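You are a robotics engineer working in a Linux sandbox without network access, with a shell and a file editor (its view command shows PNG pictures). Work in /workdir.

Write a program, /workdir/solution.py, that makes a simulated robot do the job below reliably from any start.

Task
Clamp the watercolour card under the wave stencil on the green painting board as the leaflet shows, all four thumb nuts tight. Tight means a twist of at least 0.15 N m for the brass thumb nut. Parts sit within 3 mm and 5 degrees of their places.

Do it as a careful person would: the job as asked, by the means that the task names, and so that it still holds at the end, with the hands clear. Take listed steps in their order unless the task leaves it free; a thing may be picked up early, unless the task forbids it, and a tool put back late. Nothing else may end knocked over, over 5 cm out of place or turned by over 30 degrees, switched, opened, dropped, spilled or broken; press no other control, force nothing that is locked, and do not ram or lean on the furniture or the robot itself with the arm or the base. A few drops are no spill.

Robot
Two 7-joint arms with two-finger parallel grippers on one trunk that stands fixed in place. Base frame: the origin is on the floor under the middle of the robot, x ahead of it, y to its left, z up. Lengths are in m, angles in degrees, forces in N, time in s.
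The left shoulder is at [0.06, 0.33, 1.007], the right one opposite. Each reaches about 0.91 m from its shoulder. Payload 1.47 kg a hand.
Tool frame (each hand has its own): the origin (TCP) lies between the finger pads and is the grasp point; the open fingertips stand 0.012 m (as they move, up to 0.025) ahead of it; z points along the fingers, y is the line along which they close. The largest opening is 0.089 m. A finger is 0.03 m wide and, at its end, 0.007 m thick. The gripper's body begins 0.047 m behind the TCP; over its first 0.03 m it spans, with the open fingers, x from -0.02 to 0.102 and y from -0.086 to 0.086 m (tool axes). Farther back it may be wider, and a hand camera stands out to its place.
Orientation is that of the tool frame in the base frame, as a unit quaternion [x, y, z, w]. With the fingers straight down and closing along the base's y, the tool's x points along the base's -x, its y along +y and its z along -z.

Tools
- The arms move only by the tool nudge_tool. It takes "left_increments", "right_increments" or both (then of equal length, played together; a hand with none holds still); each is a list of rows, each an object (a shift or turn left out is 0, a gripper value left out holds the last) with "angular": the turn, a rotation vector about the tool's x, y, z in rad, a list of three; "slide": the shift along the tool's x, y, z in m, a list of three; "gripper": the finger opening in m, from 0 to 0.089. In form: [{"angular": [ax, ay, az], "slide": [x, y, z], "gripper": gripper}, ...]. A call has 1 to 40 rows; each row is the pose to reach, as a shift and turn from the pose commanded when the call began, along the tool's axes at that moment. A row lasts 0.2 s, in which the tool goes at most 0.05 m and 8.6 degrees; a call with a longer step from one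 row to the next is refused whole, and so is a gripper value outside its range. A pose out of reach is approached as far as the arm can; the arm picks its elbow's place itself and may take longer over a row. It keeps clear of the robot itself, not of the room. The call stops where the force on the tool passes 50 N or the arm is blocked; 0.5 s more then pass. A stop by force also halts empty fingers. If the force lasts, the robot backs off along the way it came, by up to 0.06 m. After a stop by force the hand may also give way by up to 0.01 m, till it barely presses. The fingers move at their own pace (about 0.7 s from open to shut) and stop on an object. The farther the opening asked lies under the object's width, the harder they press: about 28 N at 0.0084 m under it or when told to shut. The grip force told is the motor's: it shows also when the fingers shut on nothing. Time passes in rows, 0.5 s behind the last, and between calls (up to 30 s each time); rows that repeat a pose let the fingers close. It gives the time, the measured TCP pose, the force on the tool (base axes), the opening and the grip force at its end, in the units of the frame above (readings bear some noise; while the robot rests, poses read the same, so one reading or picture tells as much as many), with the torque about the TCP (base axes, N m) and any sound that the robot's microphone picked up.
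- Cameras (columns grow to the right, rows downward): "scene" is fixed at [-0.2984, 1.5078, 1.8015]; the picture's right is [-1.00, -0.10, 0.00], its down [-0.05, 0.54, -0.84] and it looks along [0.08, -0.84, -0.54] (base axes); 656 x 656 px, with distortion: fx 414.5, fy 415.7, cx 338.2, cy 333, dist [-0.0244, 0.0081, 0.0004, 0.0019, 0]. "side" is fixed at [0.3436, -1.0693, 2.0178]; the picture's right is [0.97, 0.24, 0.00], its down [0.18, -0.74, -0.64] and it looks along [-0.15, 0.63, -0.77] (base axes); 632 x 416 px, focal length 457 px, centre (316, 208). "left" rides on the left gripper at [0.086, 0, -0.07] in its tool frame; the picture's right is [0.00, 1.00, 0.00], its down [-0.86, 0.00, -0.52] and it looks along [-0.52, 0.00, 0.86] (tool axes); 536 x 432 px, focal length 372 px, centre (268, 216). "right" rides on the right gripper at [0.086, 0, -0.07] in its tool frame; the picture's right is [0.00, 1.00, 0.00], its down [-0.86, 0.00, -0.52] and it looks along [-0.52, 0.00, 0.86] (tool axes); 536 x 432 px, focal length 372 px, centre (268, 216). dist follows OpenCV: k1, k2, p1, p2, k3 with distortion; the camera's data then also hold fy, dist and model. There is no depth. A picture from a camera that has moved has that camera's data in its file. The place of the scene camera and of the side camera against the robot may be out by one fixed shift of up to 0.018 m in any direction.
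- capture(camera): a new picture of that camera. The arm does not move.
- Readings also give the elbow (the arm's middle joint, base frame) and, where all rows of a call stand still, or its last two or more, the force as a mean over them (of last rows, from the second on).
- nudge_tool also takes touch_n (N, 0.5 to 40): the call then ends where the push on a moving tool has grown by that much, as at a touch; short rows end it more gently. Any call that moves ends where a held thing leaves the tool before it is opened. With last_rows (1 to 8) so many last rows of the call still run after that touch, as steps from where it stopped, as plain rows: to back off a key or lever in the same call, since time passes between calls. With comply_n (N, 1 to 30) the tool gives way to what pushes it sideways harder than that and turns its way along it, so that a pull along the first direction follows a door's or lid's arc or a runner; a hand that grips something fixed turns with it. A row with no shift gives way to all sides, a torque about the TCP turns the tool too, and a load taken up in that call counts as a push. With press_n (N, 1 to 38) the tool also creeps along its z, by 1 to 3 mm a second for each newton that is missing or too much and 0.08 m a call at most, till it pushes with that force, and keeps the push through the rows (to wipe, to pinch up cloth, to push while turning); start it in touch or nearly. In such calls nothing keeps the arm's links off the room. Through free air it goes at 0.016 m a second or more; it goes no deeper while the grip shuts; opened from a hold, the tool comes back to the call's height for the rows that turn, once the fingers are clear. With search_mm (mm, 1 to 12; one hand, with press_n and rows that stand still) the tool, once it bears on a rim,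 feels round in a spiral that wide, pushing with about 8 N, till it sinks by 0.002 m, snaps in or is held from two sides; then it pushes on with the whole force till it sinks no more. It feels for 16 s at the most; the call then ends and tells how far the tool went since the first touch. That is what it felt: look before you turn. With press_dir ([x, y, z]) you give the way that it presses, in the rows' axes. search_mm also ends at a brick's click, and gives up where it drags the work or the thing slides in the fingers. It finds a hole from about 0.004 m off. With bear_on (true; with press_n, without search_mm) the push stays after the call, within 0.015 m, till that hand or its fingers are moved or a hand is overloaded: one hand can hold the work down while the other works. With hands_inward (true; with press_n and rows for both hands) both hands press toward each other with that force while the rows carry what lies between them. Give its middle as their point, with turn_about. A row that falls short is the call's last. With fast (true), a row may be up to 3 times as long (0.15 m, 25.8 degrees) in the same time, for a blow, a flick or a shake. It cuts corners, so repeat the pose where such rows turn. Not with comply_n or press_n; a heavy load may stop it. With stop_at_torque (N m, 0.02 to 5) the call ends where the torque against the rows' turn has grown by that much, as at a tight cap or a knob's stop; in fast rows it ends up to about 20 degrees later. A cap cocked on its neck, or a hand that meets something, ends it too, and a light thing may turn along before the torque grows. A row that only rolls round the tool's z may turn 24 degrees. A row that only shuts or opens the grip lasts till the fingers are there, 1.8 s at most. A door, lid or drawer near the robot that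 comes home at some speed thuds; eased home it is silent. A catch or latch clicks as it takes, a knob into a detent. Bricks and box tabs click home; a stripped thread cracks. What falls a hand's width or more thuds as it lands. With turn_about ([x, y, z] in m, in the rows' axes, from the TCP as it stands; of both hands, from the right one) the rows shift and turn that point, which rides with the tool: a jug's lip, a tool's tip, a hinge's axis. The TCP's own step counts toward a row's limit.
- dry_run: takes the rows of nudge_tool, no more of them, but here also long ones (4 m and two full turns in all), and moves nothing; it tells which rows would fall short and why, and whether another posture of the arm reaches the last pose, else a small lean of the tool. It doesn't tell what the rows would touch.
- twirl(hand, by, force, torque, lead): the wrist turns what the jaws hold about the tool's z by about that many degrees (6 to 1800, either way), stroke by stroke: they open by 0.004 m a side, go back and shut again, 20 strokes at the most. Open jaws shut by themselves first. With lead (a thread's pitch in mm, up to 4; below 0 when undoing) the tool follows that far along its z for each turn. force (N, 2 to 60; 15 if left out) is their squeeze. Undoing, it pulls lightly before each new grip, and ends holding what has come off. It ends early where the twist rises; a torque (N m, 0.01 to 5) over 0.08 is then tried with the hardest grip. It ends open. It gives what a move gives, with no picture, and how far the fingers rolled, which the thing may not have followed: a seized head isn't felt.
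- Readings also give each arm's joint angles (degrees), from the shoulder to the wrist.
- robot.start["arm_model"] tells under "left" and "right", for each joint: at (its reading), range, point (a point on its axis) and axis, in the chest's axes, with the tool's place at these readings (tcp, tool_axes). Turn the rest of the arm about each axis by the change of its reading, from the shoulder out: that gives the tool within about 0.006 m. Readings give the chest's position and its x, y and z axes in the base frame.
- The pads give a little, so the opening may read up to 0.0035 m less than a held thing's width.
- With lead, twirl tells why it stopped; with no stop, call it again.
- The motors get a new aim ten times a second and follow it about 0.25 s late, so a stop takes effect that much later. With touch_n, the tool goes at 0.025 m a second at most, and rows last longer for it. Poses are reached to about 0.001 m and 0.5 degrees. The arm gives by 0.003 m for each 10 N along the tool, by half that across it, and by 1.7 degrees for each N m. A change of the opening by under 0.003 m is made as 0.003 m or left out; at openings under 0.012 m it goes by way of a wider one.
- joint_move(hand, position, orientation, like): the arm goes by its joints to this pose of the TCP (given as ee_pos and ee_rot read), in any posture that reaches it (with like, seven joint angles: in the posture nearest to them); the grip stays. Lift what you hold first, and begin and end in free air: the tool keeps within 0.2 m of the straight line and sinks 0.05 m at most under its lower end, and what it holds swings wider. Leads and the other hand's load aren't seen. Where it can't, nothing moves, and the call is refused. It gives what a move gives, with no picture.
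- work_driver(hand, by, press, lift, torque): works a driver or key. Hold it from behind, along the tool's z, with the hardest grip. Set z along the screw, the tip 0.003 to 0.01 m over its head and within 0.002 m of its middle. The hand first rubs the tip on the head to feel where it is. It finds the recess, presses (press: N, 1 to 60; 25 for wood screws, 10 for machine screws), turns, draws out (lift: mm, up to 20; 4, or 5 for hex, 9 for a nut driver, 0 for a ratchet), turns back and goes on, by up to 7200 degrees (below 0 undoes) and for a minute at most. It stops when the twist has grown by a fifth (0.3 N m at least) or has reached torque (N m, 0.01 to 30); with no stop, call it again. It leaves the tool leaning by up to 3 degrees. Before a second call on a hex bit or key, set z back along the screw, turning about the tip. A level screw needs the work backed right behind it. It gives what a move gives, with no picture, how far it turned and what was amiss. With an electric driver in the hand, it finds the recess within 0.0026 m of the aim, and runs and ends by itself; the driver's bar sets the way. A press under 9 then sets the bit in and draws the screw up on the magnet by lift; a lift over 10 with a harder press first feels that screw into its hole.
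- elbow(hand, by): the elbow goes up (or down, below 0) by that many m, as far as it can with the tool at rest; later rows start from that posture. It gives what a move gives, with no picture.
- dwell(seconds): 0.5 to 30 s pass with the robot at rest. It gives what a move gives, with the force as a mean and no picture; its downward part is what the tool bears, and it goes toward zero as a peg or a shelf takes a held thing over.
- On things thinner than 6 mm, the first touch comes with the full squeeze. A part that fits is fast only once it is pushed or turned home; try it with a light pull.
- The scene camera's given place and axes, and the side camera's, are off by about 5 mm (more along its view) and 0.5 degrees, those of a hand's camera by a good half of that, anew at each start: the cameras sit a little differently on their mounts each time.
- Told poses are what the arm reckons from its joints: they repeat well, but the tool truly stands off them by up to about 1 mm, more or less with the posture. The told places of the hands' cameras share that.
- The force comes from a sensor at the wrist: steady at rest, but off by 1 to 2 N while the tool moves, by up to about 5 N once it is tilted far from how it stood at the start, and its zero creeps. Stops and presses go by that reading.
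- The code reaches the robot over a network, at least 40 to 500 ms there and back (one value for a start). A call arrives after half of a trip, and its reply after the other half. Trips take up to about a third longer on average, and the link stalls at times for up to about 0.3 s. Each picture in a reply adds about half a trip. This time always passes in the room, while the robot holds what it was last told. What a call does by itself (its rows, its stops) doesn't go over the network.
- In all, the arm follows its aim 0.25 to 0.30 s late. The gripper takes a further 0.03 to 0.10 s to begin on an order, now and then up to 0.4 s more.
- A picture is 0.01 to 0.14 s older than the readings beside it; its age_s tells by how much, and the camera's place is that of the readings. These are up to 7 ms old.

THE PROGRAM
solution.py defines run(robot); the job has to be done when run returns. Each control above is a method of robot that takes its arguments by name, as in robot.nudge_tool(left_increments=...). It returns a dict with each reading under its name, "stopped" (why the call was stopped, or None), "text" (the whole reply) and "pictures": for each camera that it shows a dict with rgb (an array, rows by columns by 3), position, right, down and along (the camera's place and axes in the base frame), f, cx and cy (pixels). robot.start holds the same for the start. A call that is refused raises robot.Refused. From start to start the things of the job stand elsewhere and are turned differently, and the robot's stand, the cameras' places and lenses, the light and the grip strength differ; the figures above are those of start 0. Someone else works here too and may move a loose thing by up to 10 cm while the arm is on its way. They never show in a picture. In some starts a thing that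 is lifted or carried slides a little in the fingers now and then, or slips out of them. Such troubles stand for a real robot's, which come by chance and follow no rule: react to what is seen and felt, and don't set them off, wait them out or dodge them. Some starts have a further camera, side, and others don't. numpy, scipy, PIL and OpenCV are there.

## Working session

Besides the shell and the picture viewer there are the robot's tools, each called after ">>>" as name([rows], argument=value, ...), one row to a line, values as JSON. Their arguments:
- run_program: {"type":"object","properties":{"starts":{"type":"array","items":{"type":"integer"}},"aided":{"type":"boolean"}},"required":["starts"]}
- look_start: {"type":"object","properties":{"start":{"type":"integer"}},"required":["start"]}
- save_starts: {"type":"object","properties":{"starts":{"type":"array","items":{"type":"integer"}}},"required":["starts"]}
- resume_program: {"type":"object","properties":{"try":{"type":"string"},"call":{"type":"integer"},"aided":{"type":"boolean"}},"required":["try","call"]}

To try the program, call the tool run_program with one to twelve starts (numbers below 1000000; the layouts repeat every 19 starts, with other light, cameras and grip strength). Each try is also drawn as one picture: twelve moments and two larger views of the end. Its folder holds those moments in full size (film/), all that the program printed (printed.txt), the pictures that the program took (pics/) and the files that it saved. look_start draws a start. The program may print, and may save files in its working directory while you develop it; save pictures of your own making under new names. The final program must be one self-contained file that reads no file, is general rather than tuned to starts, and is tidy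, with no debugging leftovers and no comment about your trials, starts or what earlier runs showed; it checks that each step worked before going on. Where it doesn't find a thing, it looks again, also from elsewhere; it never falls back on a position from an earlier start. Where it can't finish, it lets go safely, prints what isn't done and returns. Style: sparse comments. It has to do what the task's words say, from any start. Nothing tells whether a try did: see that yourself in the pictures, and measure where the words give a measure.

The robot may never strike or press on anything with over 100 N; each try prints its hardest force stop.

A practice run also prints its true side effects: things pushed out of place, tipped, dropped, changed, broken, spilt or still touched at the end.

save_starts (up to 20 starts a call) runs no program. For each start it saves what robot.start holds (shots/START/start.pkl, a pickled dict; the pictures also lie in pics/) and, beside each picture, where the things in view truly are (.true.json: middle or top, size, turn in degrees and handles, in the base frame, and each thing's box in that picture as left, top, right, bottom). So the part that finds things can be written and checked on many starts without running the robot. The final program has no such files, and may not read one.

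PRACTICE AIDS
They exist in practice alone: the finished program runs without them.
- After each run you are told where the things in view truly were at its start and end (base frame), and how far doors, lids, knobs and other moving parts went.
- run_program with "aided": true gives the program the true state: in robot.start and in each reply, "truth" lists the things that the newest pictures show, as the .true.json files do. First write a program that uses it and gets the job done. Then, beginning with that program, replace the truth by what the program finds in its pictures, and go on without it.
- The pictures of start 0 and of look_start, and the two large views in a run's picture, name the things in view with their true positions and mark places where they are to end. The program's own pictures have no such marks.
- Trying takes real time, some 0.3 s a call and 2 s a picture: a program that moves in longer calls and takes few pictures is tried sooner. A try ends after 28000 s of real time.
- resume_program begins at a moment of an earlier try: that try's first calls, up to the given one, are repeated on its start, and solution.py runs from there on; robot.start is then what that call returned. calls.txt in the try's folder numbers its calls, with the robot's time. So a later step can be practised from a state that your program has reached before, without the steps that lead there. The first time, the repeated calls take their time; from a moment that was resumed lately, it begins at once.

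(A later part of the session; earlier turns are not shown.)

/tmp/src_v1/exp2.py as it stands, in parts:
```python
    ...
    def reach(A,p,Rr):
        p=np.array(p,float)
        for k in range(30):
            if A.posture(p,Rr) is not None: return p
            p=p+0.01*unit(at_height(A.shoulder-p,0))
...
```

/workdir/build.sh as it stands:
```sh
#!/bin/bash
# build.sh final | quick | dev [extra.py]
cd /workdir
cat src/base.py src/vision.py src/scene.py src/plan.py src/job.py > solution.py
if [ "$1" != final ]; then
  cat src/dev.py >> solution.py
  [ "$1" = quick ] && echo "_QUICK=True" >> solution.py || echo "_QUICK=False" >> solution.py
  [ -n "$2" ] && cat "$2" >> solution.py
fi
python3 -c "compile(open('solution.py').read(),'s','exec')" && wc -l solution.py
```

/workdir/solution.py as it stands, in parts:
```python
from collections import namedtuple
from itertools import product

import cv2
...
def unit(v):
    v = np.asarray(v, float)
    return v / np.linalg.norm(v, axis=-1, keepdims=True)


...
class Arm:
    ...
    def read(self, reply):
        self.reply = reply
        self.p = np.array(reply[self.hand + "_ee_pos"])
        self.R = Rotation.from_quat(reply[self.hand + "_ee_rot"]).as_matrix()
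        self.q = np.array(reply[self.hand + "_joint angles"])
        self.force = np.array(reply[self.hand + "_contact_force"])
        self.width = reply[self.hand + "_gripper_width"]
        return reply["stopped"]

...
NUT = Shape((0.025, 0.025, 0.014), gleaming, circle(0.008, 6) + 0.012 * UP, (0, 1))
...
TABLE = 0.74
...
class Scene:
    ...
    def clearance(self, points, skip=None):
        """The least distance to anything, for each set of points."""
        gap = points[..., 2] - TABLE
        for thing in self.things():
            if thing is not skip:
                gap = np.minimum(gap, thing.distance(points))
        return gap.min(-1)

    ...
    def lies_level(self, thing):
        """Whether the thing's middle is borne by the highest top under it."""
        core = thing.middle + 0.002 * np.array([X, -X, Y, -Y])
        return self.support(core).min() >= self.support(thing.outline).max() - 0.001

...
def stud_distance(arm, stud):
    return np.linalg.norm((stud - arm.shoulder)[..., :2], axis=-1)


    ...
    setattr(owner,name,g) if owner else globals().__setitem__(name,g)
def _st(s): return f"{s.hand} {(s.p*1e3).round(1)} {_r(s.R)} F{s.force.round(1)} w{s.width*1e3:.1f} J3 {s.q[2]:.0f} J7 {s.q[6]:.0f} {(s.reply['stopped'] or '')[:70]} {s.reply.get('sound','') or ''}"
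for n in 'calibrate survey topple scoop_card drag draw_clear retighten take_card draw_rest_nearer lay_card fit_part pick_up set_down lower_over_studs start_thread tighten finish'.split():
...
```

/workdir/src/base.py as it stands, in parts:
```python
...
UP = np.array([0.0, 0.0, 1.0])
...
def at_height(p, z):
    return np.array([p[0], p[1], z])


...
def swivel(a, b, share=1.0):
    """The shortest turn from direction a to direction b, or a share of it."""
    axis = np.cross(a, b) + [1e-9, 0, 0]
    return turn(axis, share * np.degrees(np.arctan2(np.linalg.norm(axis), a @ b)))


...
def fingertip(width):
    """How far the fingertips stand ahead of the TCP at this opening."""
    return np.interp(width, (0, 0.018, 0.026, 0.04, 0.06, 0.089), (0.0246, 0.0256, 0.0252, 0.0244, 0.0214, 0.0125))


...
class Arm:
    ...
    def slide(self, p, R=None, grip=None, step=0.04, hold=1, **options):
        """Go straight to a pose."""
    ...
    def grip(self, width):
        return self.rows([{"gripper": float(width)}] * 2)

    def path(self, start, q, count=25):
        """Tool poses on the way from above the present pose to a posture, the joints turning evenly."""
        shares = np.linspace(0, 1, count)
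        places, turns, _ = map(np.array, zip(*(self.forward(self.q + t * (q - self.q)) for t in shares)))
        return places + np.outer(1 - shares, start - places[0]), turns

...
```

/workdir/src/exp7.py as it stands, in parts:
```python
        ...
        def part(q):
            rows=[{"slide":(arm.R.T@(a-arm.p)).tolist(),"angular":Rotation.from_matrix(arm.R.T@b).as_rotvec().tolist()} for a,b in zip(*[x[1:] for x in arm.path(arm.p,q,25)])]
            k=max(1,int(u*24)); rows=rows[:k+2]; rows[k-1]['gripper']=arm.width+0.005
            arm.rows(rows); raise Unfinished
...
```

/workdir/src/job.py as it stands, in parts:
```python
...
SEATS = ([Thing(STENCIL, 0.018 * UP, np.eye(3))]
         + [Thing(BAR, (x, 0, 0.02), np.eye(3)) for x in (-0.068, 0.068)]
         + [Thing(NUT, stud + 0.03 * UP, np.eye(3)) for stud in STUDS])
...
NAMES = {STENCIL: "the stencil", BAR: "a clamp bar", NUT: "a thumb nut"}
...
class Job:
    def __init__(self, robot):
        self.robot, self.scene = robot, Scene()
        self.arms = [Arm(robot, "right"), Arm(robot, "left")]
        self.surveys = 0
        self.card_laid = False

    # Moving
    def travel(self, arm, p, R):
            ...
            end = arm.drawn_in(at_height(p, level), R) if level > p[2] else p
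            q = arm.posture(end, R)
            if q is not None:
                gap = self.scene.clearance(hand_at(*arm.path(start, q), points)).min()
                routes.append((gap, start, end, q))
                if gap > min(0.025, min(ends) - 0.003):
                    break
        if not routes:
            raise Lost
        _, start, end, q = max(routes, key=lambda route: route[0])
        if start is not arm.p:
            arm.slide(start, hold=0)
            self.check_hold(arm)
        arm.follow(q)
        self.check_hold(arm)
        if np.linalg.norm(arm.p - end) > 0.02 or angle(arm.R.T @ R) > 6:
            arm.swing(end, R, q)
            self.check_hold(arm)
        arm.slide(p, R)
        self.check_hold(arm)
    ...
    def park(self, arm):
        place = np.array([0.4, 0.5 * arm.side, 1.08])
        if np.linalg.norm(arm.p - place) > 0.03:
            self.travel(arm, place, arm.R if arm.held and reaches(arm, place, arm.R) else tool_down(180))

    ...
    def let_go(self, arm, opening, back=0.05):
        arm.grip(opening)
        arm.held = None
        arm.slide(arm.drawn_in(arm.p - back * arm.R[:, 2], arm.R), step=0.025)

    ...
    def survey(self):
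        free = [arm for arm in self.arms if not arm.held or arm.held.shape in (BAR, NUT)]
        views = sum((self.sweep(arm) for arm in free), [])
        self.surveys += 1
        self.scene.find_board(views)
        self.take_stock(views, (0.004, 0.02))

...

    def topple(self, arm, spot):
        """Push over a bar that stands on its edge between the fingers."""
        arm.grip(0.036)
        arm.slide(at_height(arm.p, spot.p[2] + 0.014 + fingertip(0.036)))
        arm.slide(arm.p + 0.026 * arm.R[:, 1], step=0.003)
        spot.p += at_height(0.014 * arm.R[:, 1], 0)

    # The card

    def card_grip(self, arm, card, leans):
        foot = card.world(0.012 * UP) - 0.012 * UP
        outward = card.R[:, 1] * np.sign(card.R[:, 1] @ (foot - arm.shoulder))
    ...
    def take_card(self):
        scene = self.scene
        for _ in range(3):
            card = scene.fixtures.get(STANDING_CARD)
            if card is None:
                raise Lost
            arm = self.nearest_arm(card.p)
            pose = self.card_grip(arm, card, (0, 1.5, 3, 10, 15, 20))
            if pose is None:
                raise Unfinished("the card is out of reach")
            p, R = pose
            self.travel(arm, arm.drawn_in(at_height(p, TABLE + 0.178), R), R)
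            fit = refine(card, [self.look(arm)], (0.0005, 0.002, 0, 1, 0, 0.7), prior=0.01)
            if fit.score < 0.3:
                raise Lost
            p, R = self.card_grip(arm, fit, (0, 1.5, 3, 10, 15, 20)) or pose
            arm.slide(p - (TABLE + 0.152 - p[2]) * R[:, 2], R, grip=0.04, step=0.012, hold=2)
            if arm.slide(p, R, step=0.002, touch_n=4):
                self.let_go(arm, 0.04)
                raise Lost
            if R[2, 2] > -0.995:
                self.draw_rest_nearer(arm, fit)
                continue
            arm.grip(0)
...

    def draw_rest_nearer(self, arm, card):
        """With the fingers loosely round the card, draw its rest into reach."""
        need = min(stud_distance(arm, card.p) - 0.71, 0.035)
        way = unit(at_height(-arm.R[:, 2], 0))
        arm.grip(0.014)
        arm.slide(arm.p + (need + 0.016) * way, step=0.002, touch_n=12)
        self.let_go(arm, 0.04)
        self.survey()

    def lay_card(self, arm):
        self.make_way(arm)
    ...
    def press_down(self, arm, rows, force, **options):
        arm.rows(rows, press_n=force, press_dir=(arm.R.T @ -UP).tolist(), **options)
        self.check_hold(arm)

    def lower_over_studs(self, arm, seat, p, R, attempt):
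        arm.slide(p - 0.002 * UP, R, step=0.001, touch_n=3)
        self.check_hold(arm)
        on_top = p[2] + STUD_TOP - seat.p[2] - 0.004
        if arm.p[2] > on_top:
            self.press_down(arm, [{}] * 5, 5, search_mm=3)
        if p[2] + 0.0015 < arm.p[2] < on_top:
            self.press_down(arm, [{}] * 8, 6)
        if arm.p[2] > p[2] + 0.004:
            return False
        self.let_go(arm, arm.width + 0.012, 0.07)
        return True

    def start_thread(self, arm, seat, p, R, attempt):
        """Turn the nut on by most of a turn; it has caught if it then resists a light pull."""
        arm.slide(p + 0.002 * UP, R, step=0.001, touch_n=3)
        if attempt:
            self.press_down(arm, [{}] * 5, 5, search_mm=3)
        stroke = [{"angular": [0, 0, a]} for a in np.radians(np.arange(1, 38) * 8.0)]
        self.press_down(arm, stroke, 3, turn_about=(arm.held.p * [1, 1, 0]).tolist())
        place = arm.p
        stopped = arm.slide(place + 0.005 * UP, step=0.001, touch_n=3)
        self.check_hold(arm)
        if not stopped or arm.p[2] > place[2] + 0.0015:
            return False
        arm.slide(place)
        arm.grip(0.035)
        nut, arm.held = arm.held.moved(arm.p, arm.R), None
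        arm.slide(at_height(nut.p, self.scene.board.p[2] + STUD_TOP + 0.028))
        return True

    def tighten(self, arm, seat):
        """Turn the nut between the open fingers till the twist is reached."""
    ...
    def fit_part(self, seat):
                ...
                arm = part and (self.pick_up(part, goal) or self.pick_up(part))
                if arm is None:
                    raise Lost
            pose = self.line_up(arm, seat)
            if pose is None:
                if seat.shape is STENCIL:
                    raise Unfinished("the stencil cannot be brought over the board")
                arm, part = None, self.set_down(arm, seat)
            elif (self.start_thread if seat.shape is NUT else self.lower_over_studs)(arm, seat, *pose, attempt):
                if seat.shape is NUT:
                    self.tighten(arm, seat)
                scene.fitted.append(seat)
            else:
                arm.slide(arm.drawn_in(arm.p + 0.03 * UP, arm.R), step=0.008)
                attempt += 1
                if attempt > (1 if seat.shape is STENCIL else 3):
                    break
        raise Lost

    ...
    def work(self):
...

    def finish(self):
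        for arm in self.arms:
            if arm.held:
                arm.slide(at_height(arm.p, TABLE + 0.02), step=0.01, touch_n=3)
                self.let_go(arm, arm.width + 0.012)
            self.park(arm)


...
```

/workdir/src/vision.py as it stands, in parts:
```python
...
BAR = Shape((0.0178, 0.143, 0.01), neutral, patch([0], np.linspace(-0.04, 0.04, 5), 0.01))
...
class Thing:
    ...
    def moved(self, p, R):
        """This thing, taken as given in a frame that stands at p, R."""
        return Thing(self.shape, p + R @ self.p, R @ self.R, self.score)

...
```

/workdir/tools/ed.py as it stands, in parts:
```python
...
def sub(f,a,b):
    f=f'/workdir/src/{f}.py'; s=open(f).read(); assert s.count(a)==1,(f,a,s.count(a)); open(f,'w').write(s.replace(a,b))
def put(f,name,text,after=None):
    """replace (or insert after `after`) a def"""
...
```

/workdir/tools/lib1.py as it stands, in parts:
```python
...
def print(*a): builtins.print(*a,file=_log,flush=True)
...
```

```bash
cd /workdir && tools/lg 028_start94 400 620 170 | head -60
```

```text
402#1 > fit_part (<BAR [68. 0. 20.] y0.0 t0.0 s0.00>)
402#1 > pick_up (<BAR [ 552.9 -149.4 740. ] y90.1 t0.0 s0.81> <BAR [68. 0. 20.] y0.0 t0.0 s0.00>)
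417#9 ! refit_part Lost line 1291
417#9 ! pick_up Lost line 1291
417#9 ! fit_part Lost line 1291
417#9 > survey ()
458#42 = take_stock <LEAFLET [855.4 26. 740. ] y-85.0 t63.0 s0.00>
 <REST [596.7 223.5 740. ] y-101.7 t0.0 s0.48>
 <PLATE [ 595.7 -267.2 740. ] y90.1 t0.0 s0.74>
 <BAR [ 649.6 -140.1 740. ] y91.5 t0.0 s0.72>
 <NUT [ 756.6 -365.4 740. ] y0.0 t0.0 s0.71>
 <NUT [ 503.1 -195.4 748. ] y0.0 t0.0 s0.66>
 <NUT [ 594. -213. 748.] y0.0 t0.0 s0.62>
 <NUT [ 628.4 -359.3 743.9] y2.7 t39.0 s0.45>
 <BOARD [647.4 -21. 740. ] y86.3 t0.0 s0.86>
 <STENCIL [647.4 -21. 758. ] y86.3 t0.0 s0.00>
 <BAR [643.1 -88.9 760. ] y86.3 t0.0 s0.00>
458#42 > fit_part (<BAR [68. 0. 20.] y0.0 t0.0 s0.00>)
458#42 > pick_up (<BAR [ 649.6 -140.1 740. ] y91.5 t0.0 s0.72> <BAR [68. 0. 20.] y0.0 t0.0 s0.00>)
502#50 = refit_part <BAR [ 650.5 -140.3 740. ] y91.6 t0.0 s0.85> 0.85
512#52 = rows [touch_n] right [ 630.7 -140.2 775.9] R(y-178 t10) F[ 0.1 -0.8 1.3] w26.0 J3 -2 J7 21 r14 TOUCH
514#54 > draw_clear (<BAR [ 650.5 -140.3 740. ] y91.6 t0.0 s0.85>)
514#54 > drag (<BAR [ 650.5 -140.3 740. ] y91.6 t0.0 s0.85> [-17.3 -10. 0. ] 0 6)
526#59 = rows [touch_n] right [ 651.3 -140.4 775.2] R(y-102 t0) F[ 0.2 -0.5 0.4] w0.0 J3 14 J7 -52 r10 TOUCH
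532#60 = rows [press_n] right [ 636. -149. 775.] R(y-102 t0) F[2.2 0.4 6. ] w0.0 J3 14 J7 -53 
542#67 = refit_part <BAR [ 631.3 -150.5 740. ] y91.6 t0.0 s0.82> 0.82
546#70 = refit_part <BAR [ 631.2 -150. 740. ] y91.6 t0.0 s0.83> 0.83
550#73 = refit_part <BAR [ 631.3 -150.1 740. ] y91.6 t0.0 s0.80> 0.80
559#75 = rows [touch_n] right [ 630.7 -150.2 767.2] R(y1 t0) F[ 0.3 -0.4 0.2] w30.0 J3 32 J7 -146 
560#76 = note_hold True <BAR [-0.7 0. 27.3] y90.0 t179.8 s0.80> w17.9
562#78 = refit_held <BAR [-0.3 0.2 27.3] y89.7 t179.6 s0.68> pitch 0.4
567#83 = refit_held <BAR [-0.5 0.2 27.3] y89.7 t179.8 s0.75> pitch 0.2
567#83 = refit_board <BOARD [647.8 -21.2 740. ] y86.5 t0.0 s0.56>
570#85 = line_up ([651.5 46.5 787.3] R(y-4 t0)) right [651.8 46.7 808.7] R(y-4 t0) F[-0.1 -0.5 -0.3] w17.9 J3 26 J7 -135 
570#85 > lower_over_studs (right <BAR [68. 0. 20.] y0.0 t0.0 s0.00> [651.5 46.5 787.3] R(y-4 t0) 0)
575#86 = rows [touch_n] right [651.8 47.2 787.8] R(y-4 t0) F[-0.1 -0.4 1. ] w17.9 J3 25 J7 -135 r25 TOUCH
584#93 = refit_board <BOARD [648. -21. 740.] y86.5 t0.0 s0.84>
584#93 = check_seated <BAR [652.7 47.7 760.4] y86.3 t0.0 s0.68>
584#93 > fit_part (<NUT [-68. -52. 30.] y0.0 t0.0 s0.00>)
584#93 > pick_up (<NUT [ 503.1 -195.4 748. ] y0.0 t0.0 s0.66> <NUT [-68. -52. 30.] y0.0 t0.0 s0.00>)
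590#97 = refit_part <NUT [ 502.7 -194.7 748. ] y-0.0 t0.0 s0.66> 0.66
596#99 = rows [touch_n] right [ 503. -194.4 775.6] R(y-50 t0) F[ 0.4 -0.4 0.6] w42.8 J3 3 J7 -112 
598#100 = note_hold True <NUT [-0.1 -0. 27.7] y90.0 t179.8 s0.66> w26.0
599#102 = refit_held <NUT [ 0.6 0.3 27.5] y90.0 t179.4 s0.59> pitch -0.6
603#105 = refit_held <NUT [ 0.8 0.1 27. ] y90.0 t178.7 s0.54> pitch -1.3
603#105 = refit_board <BOARD [647.9 -21.4 740. ] y86.4 t0.0 s0.65>
606#107 = line_up ([696.3 -92.7 797. ] R(y-5 t0)) right [696.5 -92.9 808.6] R(y-4 t0) F[ 0.3 -0.2 0. ] w26.0 J3 9 J7 -151 
606#107 > start_thread (right <NUT [-68. -52. 30.] y0.0 t0.0 s0.00> [696.3 -92.7 797. ] R(y-5 t0) 0)
607#108 = rows [touch_n] right [695.7 -93.3 802.9] R(y-4 t0) F[-0.9 -1. -1.6] w25.6 J3 9 J7 -151 r6 TOUCH
615#109 = rows [press_n, press_dir, turn_about] right [695.7 -92.3 801.3] R(y59 t0) F[-2.3 -2.8 1.9] w25.6 J3 -37 J7 126 
617#110 = rows [touch_n] right [695.9 -92.2 801.3] R(y60 t0) F[ 0. -1.2 -0.5] w25.6 J3 -37 J7 126 r6 TOUCH
620#113 > tighten (right <NUT [-68. -52. 30.] y0.0 t0.0 s0.00>)
```

```bash
cd /workdir && tools/lg 027_start93 280 640 170 | head -70; ./build.sh quick && tools/resume 027_start93 201
```

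```text
285#144 = rows [touch_n] right [ 670.3 -262.4 775.3] R(y-174 t0) F[0.2 0. 0. ] w36.0 J3 4 J7 2 
286#145 = note_hold True <BAR [-0. -0. 27.1] y-90.0 t180.0 s0.77> w18.0
287#147 = refit_held <BAR [ 0.4 -0.1 27.2] y-89.9 t180.0 s0.57> pitch -0.0
291#150 = refit_held <BAR [ 0. -0.2 27.2] y-90.0 t179.9 s0.71> pitch -0.1
291#150 = refit_board <BOARD [643.9 103.1 740. ] y94.8 t0.0 s0.58>
294#152 = line_up ([649.7 35.1 787.2] R(y-175 t0)) right [650.3 34.6 808.8] R(y-175 t0) F[-0.1 0.1 -0.5] w18.0 J3 6 J7 29 
294#152 > lower_over_studs (right <BAR [-68. 0. 20.] y0.0 t0.0 s0.00> [649.7 35.1 787.2] R(y-175 t0) 0)
300#153 = rows [touch_n] right [650.1 35.3 787.1] R(y-175 t0) F[-0.1 -0.4 0.8] w18.0 J3 6 J7 29 r25 TOUCH
309#159 = refit_board <BOARD [644.3 102.8 740. ] y94.8 t0.0 s0.81>
309#159 = check_seated <BAR [650.3 35.1 760. ] y94.8 t0.0 s0.65>
309#159 > fit_part (<BAR [68. 0. 20.] y0.0 t0.0 s0.00>)
309#159 > pick_up (<BAR [538.7 -82.3 744.3] y95.5 t30.7 s0.51> None)
317#164 = refit_part <BAR [538.5 -82.5 744.2] y95.5 t32.1 s0.52> 0.56
325#169 = refit_part <BAR [538.5 -82.7 744.3] y95.4 t33.8 s0.54> 0.59
336#171 = rows [touch_n] right [518.8 -81.5 775.4] R(y5 t11) F[ 0.1 -0.2 0.1] w36.0 J3 13 J7 -137 
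338#172 = note_hold True <BAR [-14. -5. 31.1] y-0.0 t90.0 s0.54> w10.1
339#174 = refit_held <BAR [-14. -5. 31.1] y-0.0 t90.0 s0.54> pitch 0.0
339#174 = line_up None right [518.7 -81. 825.7] R(y5 t10) F[-0.1 -0.1 -0.8] w10.1 J3 17 J7 -142 
339#174 > set_down (right <BAR [68. 0. 20.] y0.0 t0.0 s0.00>)
362#182 = rows [touch_n] right [ 600.8 -145.6 781.5] R(y-11 t55) F[-0.3 0. 0.5] w10.1 J3 -7 J7 129 r10 TOUCH
364#184 > pick_up (<BAR [ 618.8 -123.5 748. ] y89.6 t0.0 s0.50> <BAR [68. 0. 20.] y0.0 t0.0 s0.00>)
384#193 = refit_part <BAR [ 622.1 -111. 755.1] y88.7 t39.0 s0.43> 0.43
384#193 > pick_up (<BAR [ 622.1 -111. 755.1] y88.7 t39.0 s0.43>)
403#201 ! refit_part Lost line 1263
403#201 ! pick_up Lost line 1263
403#201 ! fit_part Lost line 1263
403#201 > survey ()
447#234 = take_stock <LEAFLET [824.7 -56. 740. ] y-82.5 t63.0 s0.00>
 <REST [625.5 311.7 740. ] y-88.2 t0.0 s0.55>
 <PLATE [ 618.5 -178.3 740. ] y89.8 t0.0 s0.76>
 <BAR [ 618.9 -113.3 754.4] y91.2 t69.3 s0.45>
 <NUT [ 485.9 -157. 740. ] y0.0 t0.0 s0.67>
 <NUT [ 760.7 -198.2 740. ] y0.0 t0.0 s0.65>
 <NUT [ 552.8 -153.9 748. ] y0.0 t0.0 s0.62>
 <NUT [ 664.6 -202.3 748. ] y0.0 t0.0 s0.61>
 <BOARD [644.7 102.7 740. ] y94.7 t0.0 s0.86>
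 <STENCIL [644.7 102.7 758. ] y94.7 t0.0 s0.00>
 <BAR [650.3 35. 760. ] y94.7 t0.0 s0.00>
447#234 > fit_part (<BAR [68. 0. 20.] y0.0 t0.0 s0.00>)
447#234 > pick_up (<BAR [ 618.9 -113.3 754.4] y91.2 t69.3 s0.45> None)
490#242 = refit_part <BAR [ 618.9 -113.1 754.4] y91.4 t69.1 s0.43> 0.37
501#244 = rows [touch_n] right [ 617.6 -117.8 777.9] R(y-179 t3) F[0.1 0. 0.1] w36.0 J3 -5 J7 18 
503#245 = note_hold True <BAR [ 0.2 -5. 21.9] y0.0 t90.0 s0.43> w10.1
504#247 = refit_held <BAR [ 0.4 -5.1 22. ] y-0.0 t90.0 s0.51> pitch -0.1
504#247 = line_up None right [ 617.3 -118.2 828.8] R(y-178 t3) F[-0.1 -0.2 -0.8] w10.1 J3 -5 J7 18 
504#247 > set_down (right <BAR [68. 0. 20.] y0.0 t0.0 s0.00>)
516#252 = rows [touch_n] right [ 615.2 -107.7 780.8] R(y-170 t45) F[ 0.1 0.2 -0.8] w10.1 J3 -16 J7 38 
518#254 > pick_up (<BAR [ 618.8 -123.3 748. ] y89.8 t0.0 s0.50> <BAR [68. 0. 20.] y0.0 t0.0 s0.00>)
536#263 ! refit_part Lost line 1263
536#263 ! pick_up Lost line 1263
536#263 ! fit_part Lost line 1263
536#263 > survey ()
589#303 = take_stock <LEAFLET [824.9 -54. 740. ] y-82.5 t63.0 s0.00>
 <REST [625.5 311.7 740. ] y-88.2 t0.0 s0.55>
 <PLATE [ 618.6 -178.1 740. ] y89.7 t0.0 s0.75>
 <BAR [ 618.1 -129.2 753.6] y93.5 t68.8 s0.50>
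 <NUT [ 486. -156.6 740. ] y0.0 t0.0 s0.72>
 <NUT [ 760.8 -198.4 740. ] y0.0 t0.0 s0.67>
 <NUT [ 552.7 -153.9 748. ] y0.0 t0.0 s0.59>
 <NUT [ 664.6 -202.4 748. ] y0.0 t0.0 s0.59>
 <BOARD [644.9 102.9 740. ] y94.8 t0.0 s0.85>
 <STENCIL [644.9 102.9 758. ] y94.8 t0.0 s0.00>
 <BAR [650.6 35.1 760. ] y94.8 t0.0 s0.00>
589#303 > fit_part (<BAR [68. 0. 20.] y0.0 t0.0 s0.00>)
589#303 > pick_up (<BAR [ 618.1 -129.2 753.6] y93.5 t68.8 s0.50> None)
633#311 = refit_part <BAR [ 639.6 -127.2 753.6] y92.5 t69.4 s0.44> 0.41
640#314 = refit_part <BAR [ 617.7 -129. 753.5] y94.8 t69.1 s0.46> 0.38
1829 solution.py
```

```bash
cd /workdir && ./build.sh quick && tools/resume 027_start93 234
```

```text
1829 solution.py
```

>>> resume_program(try="027_start93", call=234, aided=true)

```text
start 93: the program ran to its end; ended at 1857 s after 657 calls; force stops 0; side effects: none; picture: runs/029_start93/film.png
truly, at the start (base frame, m): green painting board middle [0.662, 0.095, 0.759], turned 95.0 degrees; stiff watercolour card middle [0.717, 0.314, 0.806], turned -178.0 degrees; wave stencil middle [0.595, 0.311, 0.767], turned -88.0 degrees; clamp bar middle [0.538, -0.08, 0.749], turned -84.0 degrees; clamp bar middle [0.67, -0.263, 0.753], turned -84.0 degrees; brass thumb nut middle [0.553, -0.154, 0.755], turned -31.0 degrees; brass thumb nut middle [0.664, -0.202, 0.755], turned -159.0 degrees; brass thumb nut middle [0.486, -0.156, 0.747], turned -83.0 degrees; brass thumb nut middle [0.761, -0.198, 0.747], turned 98.0 degrees; clamp board middle [0.618, -0.178, 0.744], turned -90.0 degrees; stencil rest middle [0.623, 0.312, 0.754], turned -88.0 degrees
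truly, at the end (base frame, m): green painting board middle [0.644, 0.103, 0.759], turned 95.0 degrees; stiff watercolour card middle [0.645, 0.102, 0.757], turned -85.0 degrees; wave stencil middle [0.643, 0.104, 0.769], turned -85.0 degrees; clamp bar middle [0.633, -0.136, 0.757], turned 90.0 degrees; clamp bar middle [0.65, 0.035, 0.765], turned -85.0 degrees; brass thumb nut middle [0.551, -0.16, 0.755], turned -33.0 degrees; brass thumb nut middle [0.664, -0.202, 0.755], turned -159.0 degrees; brass thumb nut middle [0.486, -0.156, 0.747], turned -83.0 degrees; brass thumb nut middle [0.761, -0.198, 0.747], turned 98.0 degrees; large green pan middle [0.697, -0.502, 0.748], turned -84.0 degrees; large red pan middle [0.697, -0.442, 0.748], turned -94.0 degrees
Stopped: a part could not be found or fitted. Not fitted: a clamp bar, a thumb nut, a thumb nut, a thumb nut, a thumb nut.
```

```bash
cd /workdir && SKIP='= follow.*\]$\|raise_elbow\|^  *card}\|<NUT\|<REST\|<PLATE\|<BOARD \|<STENCIL\|truth brass' tools/lg 029_start93 440 1000 170 | head -90
```

```text
448#1 > fit_part (<BAR [68. 0. 20.] y0.0 t0.0 s0.00>)
448#1 > pick_up (<BAR [ 618.9 -113.3 754.4] y91.2 t69.3 s0.45> None)
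 truth large blue pan [0.697, -0.382, 0.748] -88.0 0
 truth large pink pan [0.77, -0.382, 0.748] -84.0 0
 truth large black pa [0.77, -0.442, 0.748] -87.0 0
462#9 = refit_part <BAR [ 607.4 -119.8 752.4] y-16.3 t90.4 s0.69> 0.69
466#12 = refit_part <BAR [ 607.3 -119.6 752.9] y-12.8 t90.6 s0.74> 0.69
471#15 = refit_part <BAR [ 608.1 -119.5 753. ] y-7.0 t90.3 s0.77> 0.72
480#17 = rows [touch_n] right [ 611.4 -114.5 777.6] R(y179 t7) F[ 0.1 0.1 -0.1] w36.0 J3 -2 J7 19 
 truth clamp bar [0.619, -0.115, 0.757] 88.0 90
482#18 = note_hold True <BAR [-0.3 -5. 25.1] y180.0 t90.0 s0.77> w10.1
 truth clamp bar [0.618, -0.115, 0.808] 44.0 90
 truth clamp bar [0.618, -0.115, 0.807] 43.0 90
483#20 = refit_held <BAR [-1.2 -5. 25.1] y-180.0 t90.1 s0.48> pitch 0.3
483#20 = line_up None right [ 610.5 -114.6 828.3] R(y179 t7) F[-0.2 0. -1.1] w10.1 J3 -2 J7 20 
483#20 > set_down (right <BAR [68. 0. 20.] y0.0 t0.0 s0.00>)
 truth clamp bar [0.63, -0.123, 0.8] -2.0 90
 truth clamp bar [0.631, -0.123, 0.801] -1.0 90
 truth clamp bar [0.631, -0.123, 0.768] 8.0 90
 truth clamp bar [0.631, -0.123, 0.761] -1.0 90
493#24 = rows [touch_n] right [ 624.5 -123.4 782.1] R(y180 t10) F[1. 0. 1.1] w10.1 J3 -1 J7 17 
493#24 > topple (right <BAR [ 618.8 -123.3 748. ] y89.8 t0.0 s0.00>)
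 truth clamp bar [0.63, -0.124, 0.757] 92.0 90
 truth clamp bar [0.63, -0.137, 0.757] 92.0 90
500#29 > pick_up (<BAR [ 618.7 -137.3 748. ] y89.8 t0.0 s0.50> <BAR [68. 0. 20.] y0.0 t0.0 s0.00>)
516#37 ! refit_part Lost line 1291
516#37 ! pick_up Lost line 1291
516#37 ! fit_part Lost line 1291
516#37 > survey ()
 truth large yellow p [0.77, -0.502, 0.748] -97.0 0
 truth white wax bloc [0.838, -0.48, 0.747] -85.0 0
568#74 = take_stock <LEAFLET [825. -56. 740.] y-82.5 t63.0 s0.00>
 <BAR [ 630.1 -144. 757.8] y-86.0 t102.3 s0.48>
 <BAR [650.6 35.1 760. ] y94.8 t0.0 s0.00>
568#74 > fit_part (<BAR [68. 0. 20.] y0.0 t0.0 s0.00>)
568#74 > pick_up (<BAR [ 630.1 -144. 757.8] y-86.0 t102.3 s0.48> None)
611#82 = refit_part <BAR [ 631.5 -143.6 757.5] y-89.8 t101.4 s0.48> 0.49
623#84 = rows [touch_n] right [ 631.7 -137.5 779. ] R(y179 t4) F[0.1 0.1 0. ] w36.0 J3 -6 J7 20 
 truth clamp bar [0.63, -0.138, 0.757] 89.0 92
625#85 = note_hold True <BAR [-1.2 -5. 22.7] y-0.0 t90.0 s0.48> w10.1
 truth clamp bar [0.629, -0.138, 0.807] 89.0 92
626#87 = refit_held <BAR [-6.5 -5. 22.6] y-0.0 t90.0 s0.50> pitch -0.2
626#87 = line_up None right [ 632. -137.1 829.1] R(y179 t3) F[-0.4 0.1 -0.4] w10.1 J3 -6 J7 20 
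626#87 > set_down (right <BAR [68. 0. 20.] y0.0 t0.0 s0.00>)
 truth clamp bar [0.623, -0.123, 0.796] -72.0 89
 truth clamp bar [0.623, -0.123, 0.798] -73.0 89
 truth clamp bar [0.622, -0.123, 0.766] -94.0 88
 truth clamp bar [0.623, -0.123, 0.757] -82.0 89
637#91 = rows [touch_n] right [ 625.9 -122.3 779.3] R(y-180 t0) F[-0.4 -0.2 0.7] w10.1 J3 -4 J7 18 
637#91 > topple (right <BAR [ 618.8 -123. 748. ] y89.7 t0.0 s0.00>)
 truth clamp bar [0.623, -0.122, 0.757] 98.0 90
 truth clamp bar [0.624, -0.135, 0.757] 101.0 90
645#96 > pick_up (<BAR [ 618.8 -137. 748. ] y89.7 t0.0 s0.50> <BAR [68. 0. 20.] y0.0 t0.0 s0.00>)
661#104 = refit_part <BAR [ 624.8 -139.6 754.6] y92.1 t83.8 s0.72> 0.72
661#104 > pick_up (<BAR [ 624.8 -139.6 754.6] y92.1 t83.8 s0.72>)
678#112 = refit_part <BAR [ 620.7 -140.8 754. ] y-73.1 t92.6 s0.79> 0.75
686#114 = rows [touch_n] right [ 620.6 -135. 778.4] R(y-180 t3) F[0.3 0. 0. ] w35.3 J3 -2 J7 22 
 truth clamp bar [0.624, -0.136, 0.757] 90.0 93
688#115 = note_hold True <BAR [-0.5 -5. 25. ] y-0.0 t90.0 s0.79> w10.1
 truth clamp bar [0.623, -0.136, 0.806] 89.0 93
689#117 = refit_held <BAR [-1.7 -4.9 25. ] y0.0 t90.0 s0.52> pitch 0.0
689#117 = line_up None right [ 620.1 -135.4 827.9] R(y-180 t3) F[ 0. -0.1 -1.1] w10.1 J3 -2 J7 22 
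689#117 > set_down (right <BAR [68. 0. 20.] y0.0 t0.0 s0.00>)
 truth clamp bar [0.624, -0.122, 0.8] 4.0 90
 truth clamp bar [0.623, -0.123, 0.8] 3.0 90
 truth clamp bar [0.623, -0.123, 0.769] 4.0 90
 truth clamp bar [0.623, -0.123, 0.759] 4.0 90
698#121 = rows [touch_n] right [ 620. -122.6 780.8] R(y180 t0) F[ 0.1 -0.1 -0.7] w10.1 J3 -0 J7 21 
698#121 > topple (right <BAR [ 618.8 -123. 748. ] y89.7 t0.0 s0.00>)
 truth clamp bar [0.623, -0.123, 0.757] 99.0 90
 truth clamp bar [0.623, -0.136, 0.757] -90.0 90
705#126 > pick_up (<BAR [ 618.8 -137. 748. ] y89.7 t0.0 s0.50> <BAR [68. 0. 20.] y0.0 t0.0 s0.00>)
720#134 = refit_part <BAR [ 624.2 -140.5 755.1] y93.0 t84.8 s0.72> 0.72
720#134 > pick_up (<BAR [ 624.2 -140.5 755.1] y93.0 t84.8 s0.72>)
739#142 = refit_part <BAR [ 621.5 -141.4 757. ] y-83.8 t92.8 s0.63> 0.52
747#144 = rows [touch_n] right [ 621.1 -134.6 779. ] R(y-180 t3) F[-0.1 -0.2 -0.3] w35.3 J3 -0 J7 22 
 truth clamp bar [0.623, -0.137, 0.757] 90.0 92
748#145 = note_hold True <BAR [-0.2 -5. 22.6] y-180.0 t90.0 s0.63> w10.1
 truth clamp bar [0.623, -0.136, 0.807] 89.0 92
750#147 = refit_held <BAR [-2.4 -4.7 22.6] y-179.8 t90.0 s0.48> pitch 0.3
750#147 = line_up None right [ 620.9 -135.1 828.9] R(y-180 t3) F[-0.1 -0.2 -0.9] w10.1 J3 -0 J7 22 
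750#147 > set_down (right <BAR [68. 0. 20.] y0.0 t0.0 s0.00>)
 truth clamp bar [0.623, -0.123, 0.797] 23.0 90
 truth clamp bar [0.623, -0.122, 0.798] -43.0 90
 truth clamp bar [0.623, -0.122, 0.765] -93.0 90
759#151 = rows [touch_n] right [ 621.2 -122.2 779.3] R(y179 t0) F[-0.2 -0.2 -0.1] w10.1 J3 1 J7 21 r10 TOUCH
759#151 > topple (right <BAR [ 618.8 -123. 748. ] y89.7 t0.0 s0.00>)
 truth clamp bar [0.623, -0.135, 0.757] 102.0 90
767#156 > pick_up (<BAR [ 618.6 -137. 748. ] y89.7 t0.0 s0.50> <BAR [68. 0. 20.] y0.0 t0.0 s0.00>)
782#163 = refit_part <BAR [ 624.1 -139.9 754.9] y93.2 t84.3 s0.72> 0.72
```

```bash
cd /workdir && cat tools/ed.py && python3 - <<'E'
import sys; sys.path.insert(0,'tools')
from ed import *
put('job','topple','''    def topple(self, arm, spot):
        """Pull over a bar that stands on its edge, with a fingertip on the far side of its top."""
        R = swivel(arm.R[:, 2], -UP) @ arm.R
        top = at_height(arm.held.moved(arm.p, arm.R).middle, spot.p[2] + BAR.size[0] + fingertip(0.022))
        arm.grip(0.022)
        arm.slide(top + 0.007 * UP, R, step=0.01)
        arm.slide(top + 0.007 * UP - 0.0095 * R[:, 1], R)
        arm.slide(arm.p - 0.01 * UP, step=0.001, touch_n=2)
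        self.press_down(arm, [{"slide": [0, y, 0]} for y in np.r_[0, 0, 0, np.linspace(0, 0.015, 15)]], 4)
        spot.p = at_height(top + 0.014 * R[:, 1], spot.p[2])
''')
E
./build.sh quick && tools/resume 027_start93 234
```

```text
import re
def sub(f,a,b):
    f=f'/workdir/src/{f}.py'; s=open(f).read(); assert s.count(a)==1,(f,a,s.count(a)); open(f,'w').write(s.replace(a,b))
def put(f,name,text,after=None):
    """replace (or insert after `after`) a def"""
    f=f'/workdir/src/{f}.py'; s=open(f).read(); text=text.strip('\n')+'\n'
    m=re.search(r'^( *)def %s\(.*?\n(?=\n*(?:\1\S|\S)|\n*\Z)'%(after or name),s,re.S|re.M) if 0 else None
    L=s.split('\n'); i=[k for k,l in enumerate(L) if re.match(r' *def %s\('%(after or name),l)]; assert len(i)==1,(name,i); i=i[0]
    ind=len(L[i])-len(L[i].lstrip()); j=i+1
    while j<len(L) and (not L[j].strip() or len(L[j])-len(L[j].lstrip())>ind): j+=1
    while not L[j-1].strip(): j-=1
    new=text.rstrip('\n').split('\n') if text.strip() else []
    gap=['']*(1 if ind else 2)
    L=L[:j]+gap+new+L[j:] if after else (L[:i]+new+L[j:] if new else L[:i-len(gap)]+L[j:])
    open(f,'w').write('\n'.join(L))
1833 solution.py
```

>>> resume_program(try="027_start93", call=234, aided=true)

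```text
start 93: the program ran to its end; ended at 1122 s after 345 calls; force stops 0; side effects: none; picture: runs/030_start93/film.png
truly, at the start (base frame, m): green painting board middle [0.662, 0.095, 0.759], turned 95.0 degrees; stiff watercolour card middle [0.717, 0.314, 0.806], turned -178.0 degrees; wave stencil middle [0.595, 0.311, 0.767], turned -88.0 degrees; clamp bar middle [0.538, -0.08, 0.749], turned -84.0 degrees; clamp bar middle [0.67, -0.263, 0.753], turned -84.0 degrees; brass thumb nut middle [0.553, -0.154, 0.755], turned -31.0 degrees; brass thumb nut middle [0.664, -0.202, 0.755], turned -159.0 degrees; brass thumb nut middle [0.486, -0.156, 0.747], turned -83.0 degrees; brass thumb nut middle [0.761, -0.198, 0.747], turned 98.0 degrees; clamp board middle [0.618, -0.178, 0.744], turned -90.0 degrees; stencil rest middle [0.623, 0.312, 0.754], turned -88.0 degrees
truly, at the end (base frame, m): green painting board middle [0.644, 0.101, 0.759], turned 95.0 degrees; stiff watercolour card middle [0.643, 0.101, 0.757], turned -85.0 degrees; wave stencil middle [0.643, 0.102, 0.769], turned -85.0 degrees; clamp bar middle [0.637, 0.169, 0.765], turned -84.0 degrees; clamp bar middle [0.651, 0.034, 0.765], turned -84.0 degrees; brass thumb nut middle [0.702, 0.039, 0.782], turned 159.0 degrees; brass thumb nut middle [0.599, 0.029, 0.782], turned 107.0 degrees; brass thumb nut middle [0.586, 0.164, 0.782], turned 130.0 degrees; brass thumb nut middle [0.689, 0.174, 0.782], turned -47.0 degrees; large green pan middle [0.697, -0.502, 0.748], turned -84.0 degrees; large red pan middle [0.697, -0.442, 0.748], turned -94.0 degrees
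```

```bash
cd /workdir && SKIP='= follow.*\]$\|raise_elbow\|^  *card}\|<NUT\|<REST\|<PLATE\|<BOARD \|<STENCIL\|truth brass\|truth large' tools/lg 030_start93 480 760 170 | head -60
```

```text
482#18 = rows [touch_n] right [ 619.2 -123. 777.8] R(y180 t0) F[ 0. -0.1 -0.6] w10.1 J3 -2 J7 19 
482#18 > topple (right <BAR [ 618.8 -123.3 748. ] y89.8 t0.0 s0.00>)
 truth clamp bar [0.616, -0.123, 0.757] 105.0 90
488#22 = rows [touch_n] right [ 619.8 -112.6 790.9] R(y180 t0) F[-0.2 -0.3 0.6] w21.6 J3 -2 J7 21 r11 TOUCH
 truth clamp bar [0.614, -0.127, 0.753] -90.0 0
 truth clamp board [0.619, -0.178, 0.744] -90.0 0
492#23 = rows [press_n, press_dir] right [ 619.5 -127.5 779.6] R(y180 t0) F[ 0.1 -0.1 -0.2] w21.6 J3 -2 J7 19 
495#25 > pick_up (<BAR [ 619.1 -136.9 748. ] y89.8 t0.0 s0.50> <BAR [68. 0. 20.] y0.0 t0.0 s0.00>)
511#33 = refit_part <BAR [ 615.5 -126.8 748. ] y89.9 t0.0 s0.79> 0.79
519#35 = rows [touch_n] left [ 600.2 -126.9 775.5] R(y180 t0) F[ 0.7 -0.3 0.6] w35.6 J3 9 J7 44 
 truth clamp bar [0.614, -0.128, 0.753] -90.0 0
520#36 = note_hold True <BAR [15.7 0. 26.8] y-90.0 t179.7 s0.79> w18.0
 truth clamp bar [0.614, -0.128, 0.804] -90.0 0
521#38 = refit_held <BAR [15.7 1.2 26.5] y-90.0 t179.5 s0.67> pitch -0.5
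 truth clamp bar [0.638, 0.171, 0.801] -85.0 0
 truth clamp bar [0.639, 0.171, 0.801] -85.0 1
526#41 = refit_held <BAR [15.3 1.5 25.8] y-90.0 t179.1 s0.65> pitch -0.9
 truth clamp bar [0.639, 0.17, 0.786] -85.0 1
 truth clamp bar [0.638, 0.171, 0.785] -85.0 1
528#43 = line_up ([624.2 170.7 786. ] R(y-175 t1)) left [623.8 170.9 807.6] R(y-175 t1) F[ 0.3 -0.8 0.1] w18.0 J3 7 J7 23 
528#43 > lower_over_studs (left <BAR [68. 0. 20.] y0.0 t0.0 s0.00> [624.2 170.7 786. ] R(y-175 t1) 0)
 truth clamp bar [0.639, 0.171, 0.766] -85.0 1
533#44 = rows [touch_n] left [624.6 171.1 787.7] R(y-175 t1) F[ 0.6 -0.3 0.7] w18.0 J3 6 J7 23 r23 TOUCH
 truth clamp bar [0.64, 0.171, 0.765] -85.0 0
535#45 = rows [press_n, press_dir] left [624.9 170.9 787. ] R(y-175 t0) F[ 1. -0.1 5.9] w18.0 J3 6 J7 24 
 truth clamp bar [0.639, 0.171, 0.765] -85.0 0
544#51 = check_seated <BAR [640.2 171.4 760.3] y94.7 t0.0 s0.66>
558#57 = rows [touch_n] left [ 488. -156. 767.6] R(y-100 t0) F[ 0.1 -0.5 0.5] w42.8 J3 -1 J7 128 
560#59 = rows [] left [ 487.6 -156.2 817.8] R(y-100 t0) F[ 0.1 -0.5 0.4] w0.0 J3 -1 J7 128 r5 the held thing left the tool; the comman 
560#59 ! pick_up Lost line 1175
560#59 ! fit_part Lost line 1175
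560#59 > survey ()
 truth white wax bloc [0.838, -0.48, 0.747] -85.0 0
609#96 = take_stock <LEAFLET [824.9 -56. 740. ] y-82.5 t63.0 s0.00>
 <BAR [650.6 35.1 760. ] y94.8 t0.0 s0.00>
 <BAR [639.3 170.7 760. ] y94.8 t0.0 s0.00>
655#103 = rows [touch_n] left [ 554.2 -154.1 776.3] R(y-170 t0) F[-0.3 -0.5 0.6] w42.8 J3 16 J7 61 
667#112 = line_up ([702.3 39.5 798. ] R(y-49 t0)) left [702. 38.6 809.2] R(y-49 t0) F[-0.1 -0.1 0.3] w25.2 J3 -6 J7 153 
 truth green painting [0.645, 0.102, 0.759] 95.0 0
 truth wave stencil [0.644, 0.103, 0.769] -85.0 0
 truth clamp bar [0.64, 0.17, 0.765] -85.0 0
 truth clamp bar [0.651, 0.035, 0.765] -85.0 0
669#113 = rows [touch_n] left [703.2 39.2 805.3] R(y-49 t0) F[-0.1 -0.4 1.1] w24.8 J3 -6 J7 153 r8 TOUCH
 truth stiff watercol [0.646, 0.102, 0.757] -85.0 0
 truth wave stencil [0.645, 0.102, 0.769] -85.0 0
 truth clamp bar [0.651, 0.034, 0.765] -85.0 0
677#114 = rows [press_n, press_dir, turn_about] left [703.3 39.2 803.9] R(y15 t0) F[1.4 1.7 2.6] w24.8 J3 34 J7 -129 
 truth stiff watercol [0.646, 0.101, 0.757] -85.0 0
 truth wave stencil [0.644, 0.102, 0.769] -85.0 0
679#115 = rows [touch_n] left [703.2 39. 803.9] R(y15 t0) F[0.6 0.2 1. ] w24.8 J3 34 J7 -129 r5 TOUCH
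724#136 = rows [touch_n] right [ 665.4 -202.6 776. ] R(y180 t0) F[ 0. -0.1 -0.1] w42.8 J3 13 J7 19 
739#146 = line_up ([599.8 30.2 797. ] R(y9 t0)) right [600.1 30.2 808.4] R(y9 t0) F[ 0.5 -0.3 -0.4] w25.9 J3 46 J7 -134 
 truth green painting [0.646, 0.102, 0.759] 95.0 0
740#147 = rows [touch_n] right [599.7 30.3 803.9] R(y9 t0) F[ 0.3 0.1 -0.2] w25.6 J3 46 J7 -134 r6 TOUCH
749#148 = rows [press_n, press_dir, turn_about] right [599.7 30.5 802.7] R(y73 t0) F[1.7 1.2 2.4] w24.8 J3 -10 J7 137 
750#149 = rows [touch_n] right [599.7 30.5 802.7] R(y72 t0) F[ 3.1 2.3 -0.2] w24.8 J3 -10 J7 137 r3 TOUCH
```

```bash
cd /workdir && python3 - <<'E'
import sys; sys.path.insert(0,'tools')
from ed import *
sub('job','spot.p = at_height(top + 0.014 * R[:, 1], spot.p[2])','spot.p = at_height(top + 0.008 * R[:, 1], spot.p[2])')
E
./build.sh final; awk 'length>120{print FILENAME": "FNR": "length}' src/{base,vision,scene,plan,job}.py; python3 -m pyflakes solution.py 2>&1 | head; python3 - <<'E'
import ast,re,collections
s=open('/workdir/solution.py').read(); t=ast.parse(s)
words=collections.Counter(re.findall(r'[A-Za-z_]\w*',s))
names=set()
for n in ast.walk(t):
    if isinstance(n,(ast.FunctionDef,ast.ClassDef)): names.add(n.name)
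    if isinstance(n,ast.Name) and isinstance(n.ctx,ast.Store): names.add(n.id)
    if isinstance(n,ast.Attribute) and isinstance(n.ctx,ast.Store): names.add(n.attr)
    if isinstance(n,ast.alias): names.add(n.asname or n.name)
print('once',[n for n in names if words[n]<2])
loads={n.attr for n in ast.walk(t) if isinstance(n,ast.Attribute) and isinstance(n.ctx,ast.Load)}
print('attrs never read',{n.attr for n in ast.walk(t) if isinstance(n,ast.Attribute) and isinstance(n.ctx,ast.Store)}-loads)
for f in ast.walk(t):
    if isinstance(f,ast.FunctionDef):
        used={n.id for n in ast.walk(f) if isinstance(n,ast.Name) and isinstance(n.ctx,ast.Load)}
        st={n.id for n in ast.walk(f) if isinstance(n,ast.Name) and isinstance(n.ctx,ast.Store)}|{a.arg for a in f.args.args}
        u=st-used-{'_','self'}
        if u: print(f.name,u)
E
```

```text
1728 solution.py
src/plan.py: 178: 124
python3.13: No module named pyflakes
once ['run']
attrs never read {'force'}
lower_over_studs {'attempt'}
start_thread {'seat'}
```

```bash
cd /workdir && for d in $(grep -l "draw_rest" runs/02[0-7]*/log.txt); do echo $d; grep -h "<REST\|> draw_rest" $d | head -4 | cut -c1-120; done; sed -n 176,180p src/plan.py
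```

```text
runs/020_start64/log.txt
      <REST [700.9 225.8 740. ] y-90.1 t0.0 s0.55>
103#40  > draw_rest_nearer (left <STANDING_CARD [792.  225.5 752.1] y-90.0 t2.6 s0.54>)
      <REST [667.6 225.9 740. ] y-90.0 t0.0 s0.48>
      <REST [667.6 225.9 740. ] y-90.0 t0.0 s0.48>
runs/023_start83/log.txt
      <REST [705.3 225.4 740. ] y-90.1 t0.0 s0.48>
179#74  > draw_rest_nearer (left <STANDING_CARD [790.7 225.6 752.1] y-89.9 t4.5 s0.40>)
      <REST [671.6 225.  740. ] y-89.5 t0.0 s0.43>
      <REST [671.6 225.  740. ] y-89.5 t0.0 s0.43>
runs/024_start83/log.txt
      <REST [705.6 225.7 740. ] y-90.0 t0.0 s0.49>
171#75  > draw_rest_nearer (left <STANDING_CARD [793.2 225.6 752. ] y-89.9 t2.1 s0.44>)
      <REST [675.8 225.3 740. ] y-89.4 t0.0 s0.54>
      <REST [675.8 225.3 740. ] y-89.4 t0.0 s0.54>
    for shift in np.vstack([circle(0.02, 12), circle(0.04, 12)]):
        moved = part.moved(shift, np.eye(3))
        if scene.lies_level(moved) and scene.clearance(waist + np.linspace(0 * shift, shift, 8)[:, None], part).min() > gap:
            plan = plan_grasp(scene, arms, moved, skip=part)
            if plan:
```

```bash
cd /workdir && python3 - <<'E'
import sys; sys.path.insert(0,'tools')
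from ed import *
sub('plan','''        moved = part.moved(shift, np.eye(3))
        if scene.lies_level(moved) and scene.clearance(waist + np.linspace(0 * shift, shift, 8)[:, None], part).min() > gap:
''','''        moved, swept = part.moved(shift, np.eye(3)), waist + np.linspace(0 * shift, shift, 8)[:, None]
        if scene.lies_level(moved) and scene.clearance(swept, part).min() > gap:
''')
sub('base','''        self.force = np.array(reply[self.hand + "_contact_force"])
''','')
sub('dev',"F{s.force.round(1)}","F{np.round(s.reply[s.hand+'_contact_force'],1)}")
put('job','draw_rest_nearer','''    def draw_rest_nearer(self, arm, card):
        """With the fingers loosely round the card, draw its rest into reach."""
        need = min(stud_distance(arm, card.p) - 0.71, 0.035, self.rest_leeway)
        start, play = arm.p, 0.016
        arm.grip(0.014)
        arm.slide(start + (need + play) * unit(at_height(-arm.R[:, 2], 0)), step=0.002, touch_n=12)
        self.rest_leeway -= max(0, np.linalg.norm(arm.p - start) - play)
        self.let_go(arm, 0.04)
        self.survey()
''')
sub('job','''            pose = self.card_grip(arm, card, (0, 1.5, 3, 10, 15, 20))
''','''            leans = (0, 1.5, 3, 10, 15, 20) if self.rest_leeway > 0.003 else (0, 1.5, 3)
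            pose = self.card_grip(arm, card, leans)
''')
sub('job','self.card_grip(arm, fit, (0, 1.5, 3, 10, 15, 20)) or pose','self.card_grip(arm, fit, leans) or pose')
sub('job','''        self.surveys = 0
        self.card_laid = False
''','''        self.surveys, self.rest_leeway = 0, 0.044
        self.card_laid, self.tight = False, []
''')
sub('job','def lower_over_studs(self, arm, seat, p, R, attempt):','def lower_over_studs(self, arm, seat, p, R):')
sub('job','def start_thread(self, arm, seat, p, R, attempt):','def start_thread(self, arm, p, R, search):')
sub('job','''        if attempt:
            self.press_down(arm, [{}] * 5, 5, search_mm=3)
''','''        if search:
            self.press_down(arm, [{}] * 5, 5, search_mm=3)
''')
sub('job','''            elif (self.start_thread if seat.shape is NUT else self.lower_over_studs)(arm, seat, *pose, attempt):
                if seat.shape is NUT:
                    self.tighten(arm, seat)
                scene.fitted.append(seat)
''','''            elif seat.shape is NUT and self.start_thread(arm, *pose, search=attempt > 0):
                self.tighten(arm, seat)
                scene.fitted.append(seat)
            elif seat.shape is not NUT and self.lower_over_studs(arm, seat, *pose):
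                scene.fitted.append(seat)
''')
sub('job','''            raise Lost
        self.tighten(arm, seat)
''','''            raise Lost
        self.tighten(arm, seat)
        self.tight.append(seat)
''')
s=open('src/job.py').read()
i=s.index('    def finish(self):')
s=s[:i]+'''    def left_to_do(self):
        left = [] if self.card_laid else ["laying the card"]
        left += [f"fitting {NAMES[seat.shape]}" for seat in SEATS if seat not in self.scene.fitted]
        return left + [f"making sure that {4 - len(self.tight)} of the four thumb nuts are tight"]

    def finish(self):
        for arm in self.arms:
            with suppress(Lost, self.robot.Refused):
                if arm.held:
                    arm.slide(at_height(arm.p, TABLE + 0.02), step=0.01, touch_n=3)
                    self.let_go(arm, arm.width + 0.012)
                self.park(arm)


def run(robot):
    job = Job(robot)
    try:
        job.work()
    except (Unfinished, Lost, robot.Refused) as trouble:
        print(f"Stopped: {str(trouble) or 'a move fell short'}. Not done: {', '.join(job.left_to_do())}.")
    job.finish()
'''
open('src/job.py','w').write(s)
sub('base','from collections import namedtuple\n','from collections import namedtuple\nfrom contextlib import suppress\n')
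E
./build.sh dev; awk 'length>120{print FILENAME": "FNR": "length}' src/{base,vision,scene,plan,job}.py; sed -n '/^def run/,$p' solution.py | head -12
```

```text
1841 solution.py
def run(robot):
    job = Job(robot)
    try:
        job.work()
    except (Unfinished, Lost, robot.Refused) as trouble:
        print(f"Stopped: {str(trouble) or 'a move fell short'}. Not done: {', '.join(job.left_to_do())}.")
    job.finish()


import builtins as _b, time as _t, pickle as _pk, traceback as _tb, functools as _ft
_log=open('log.txt','w')
def log(*a): _b.print(*a,file=_log,flush=True)
```

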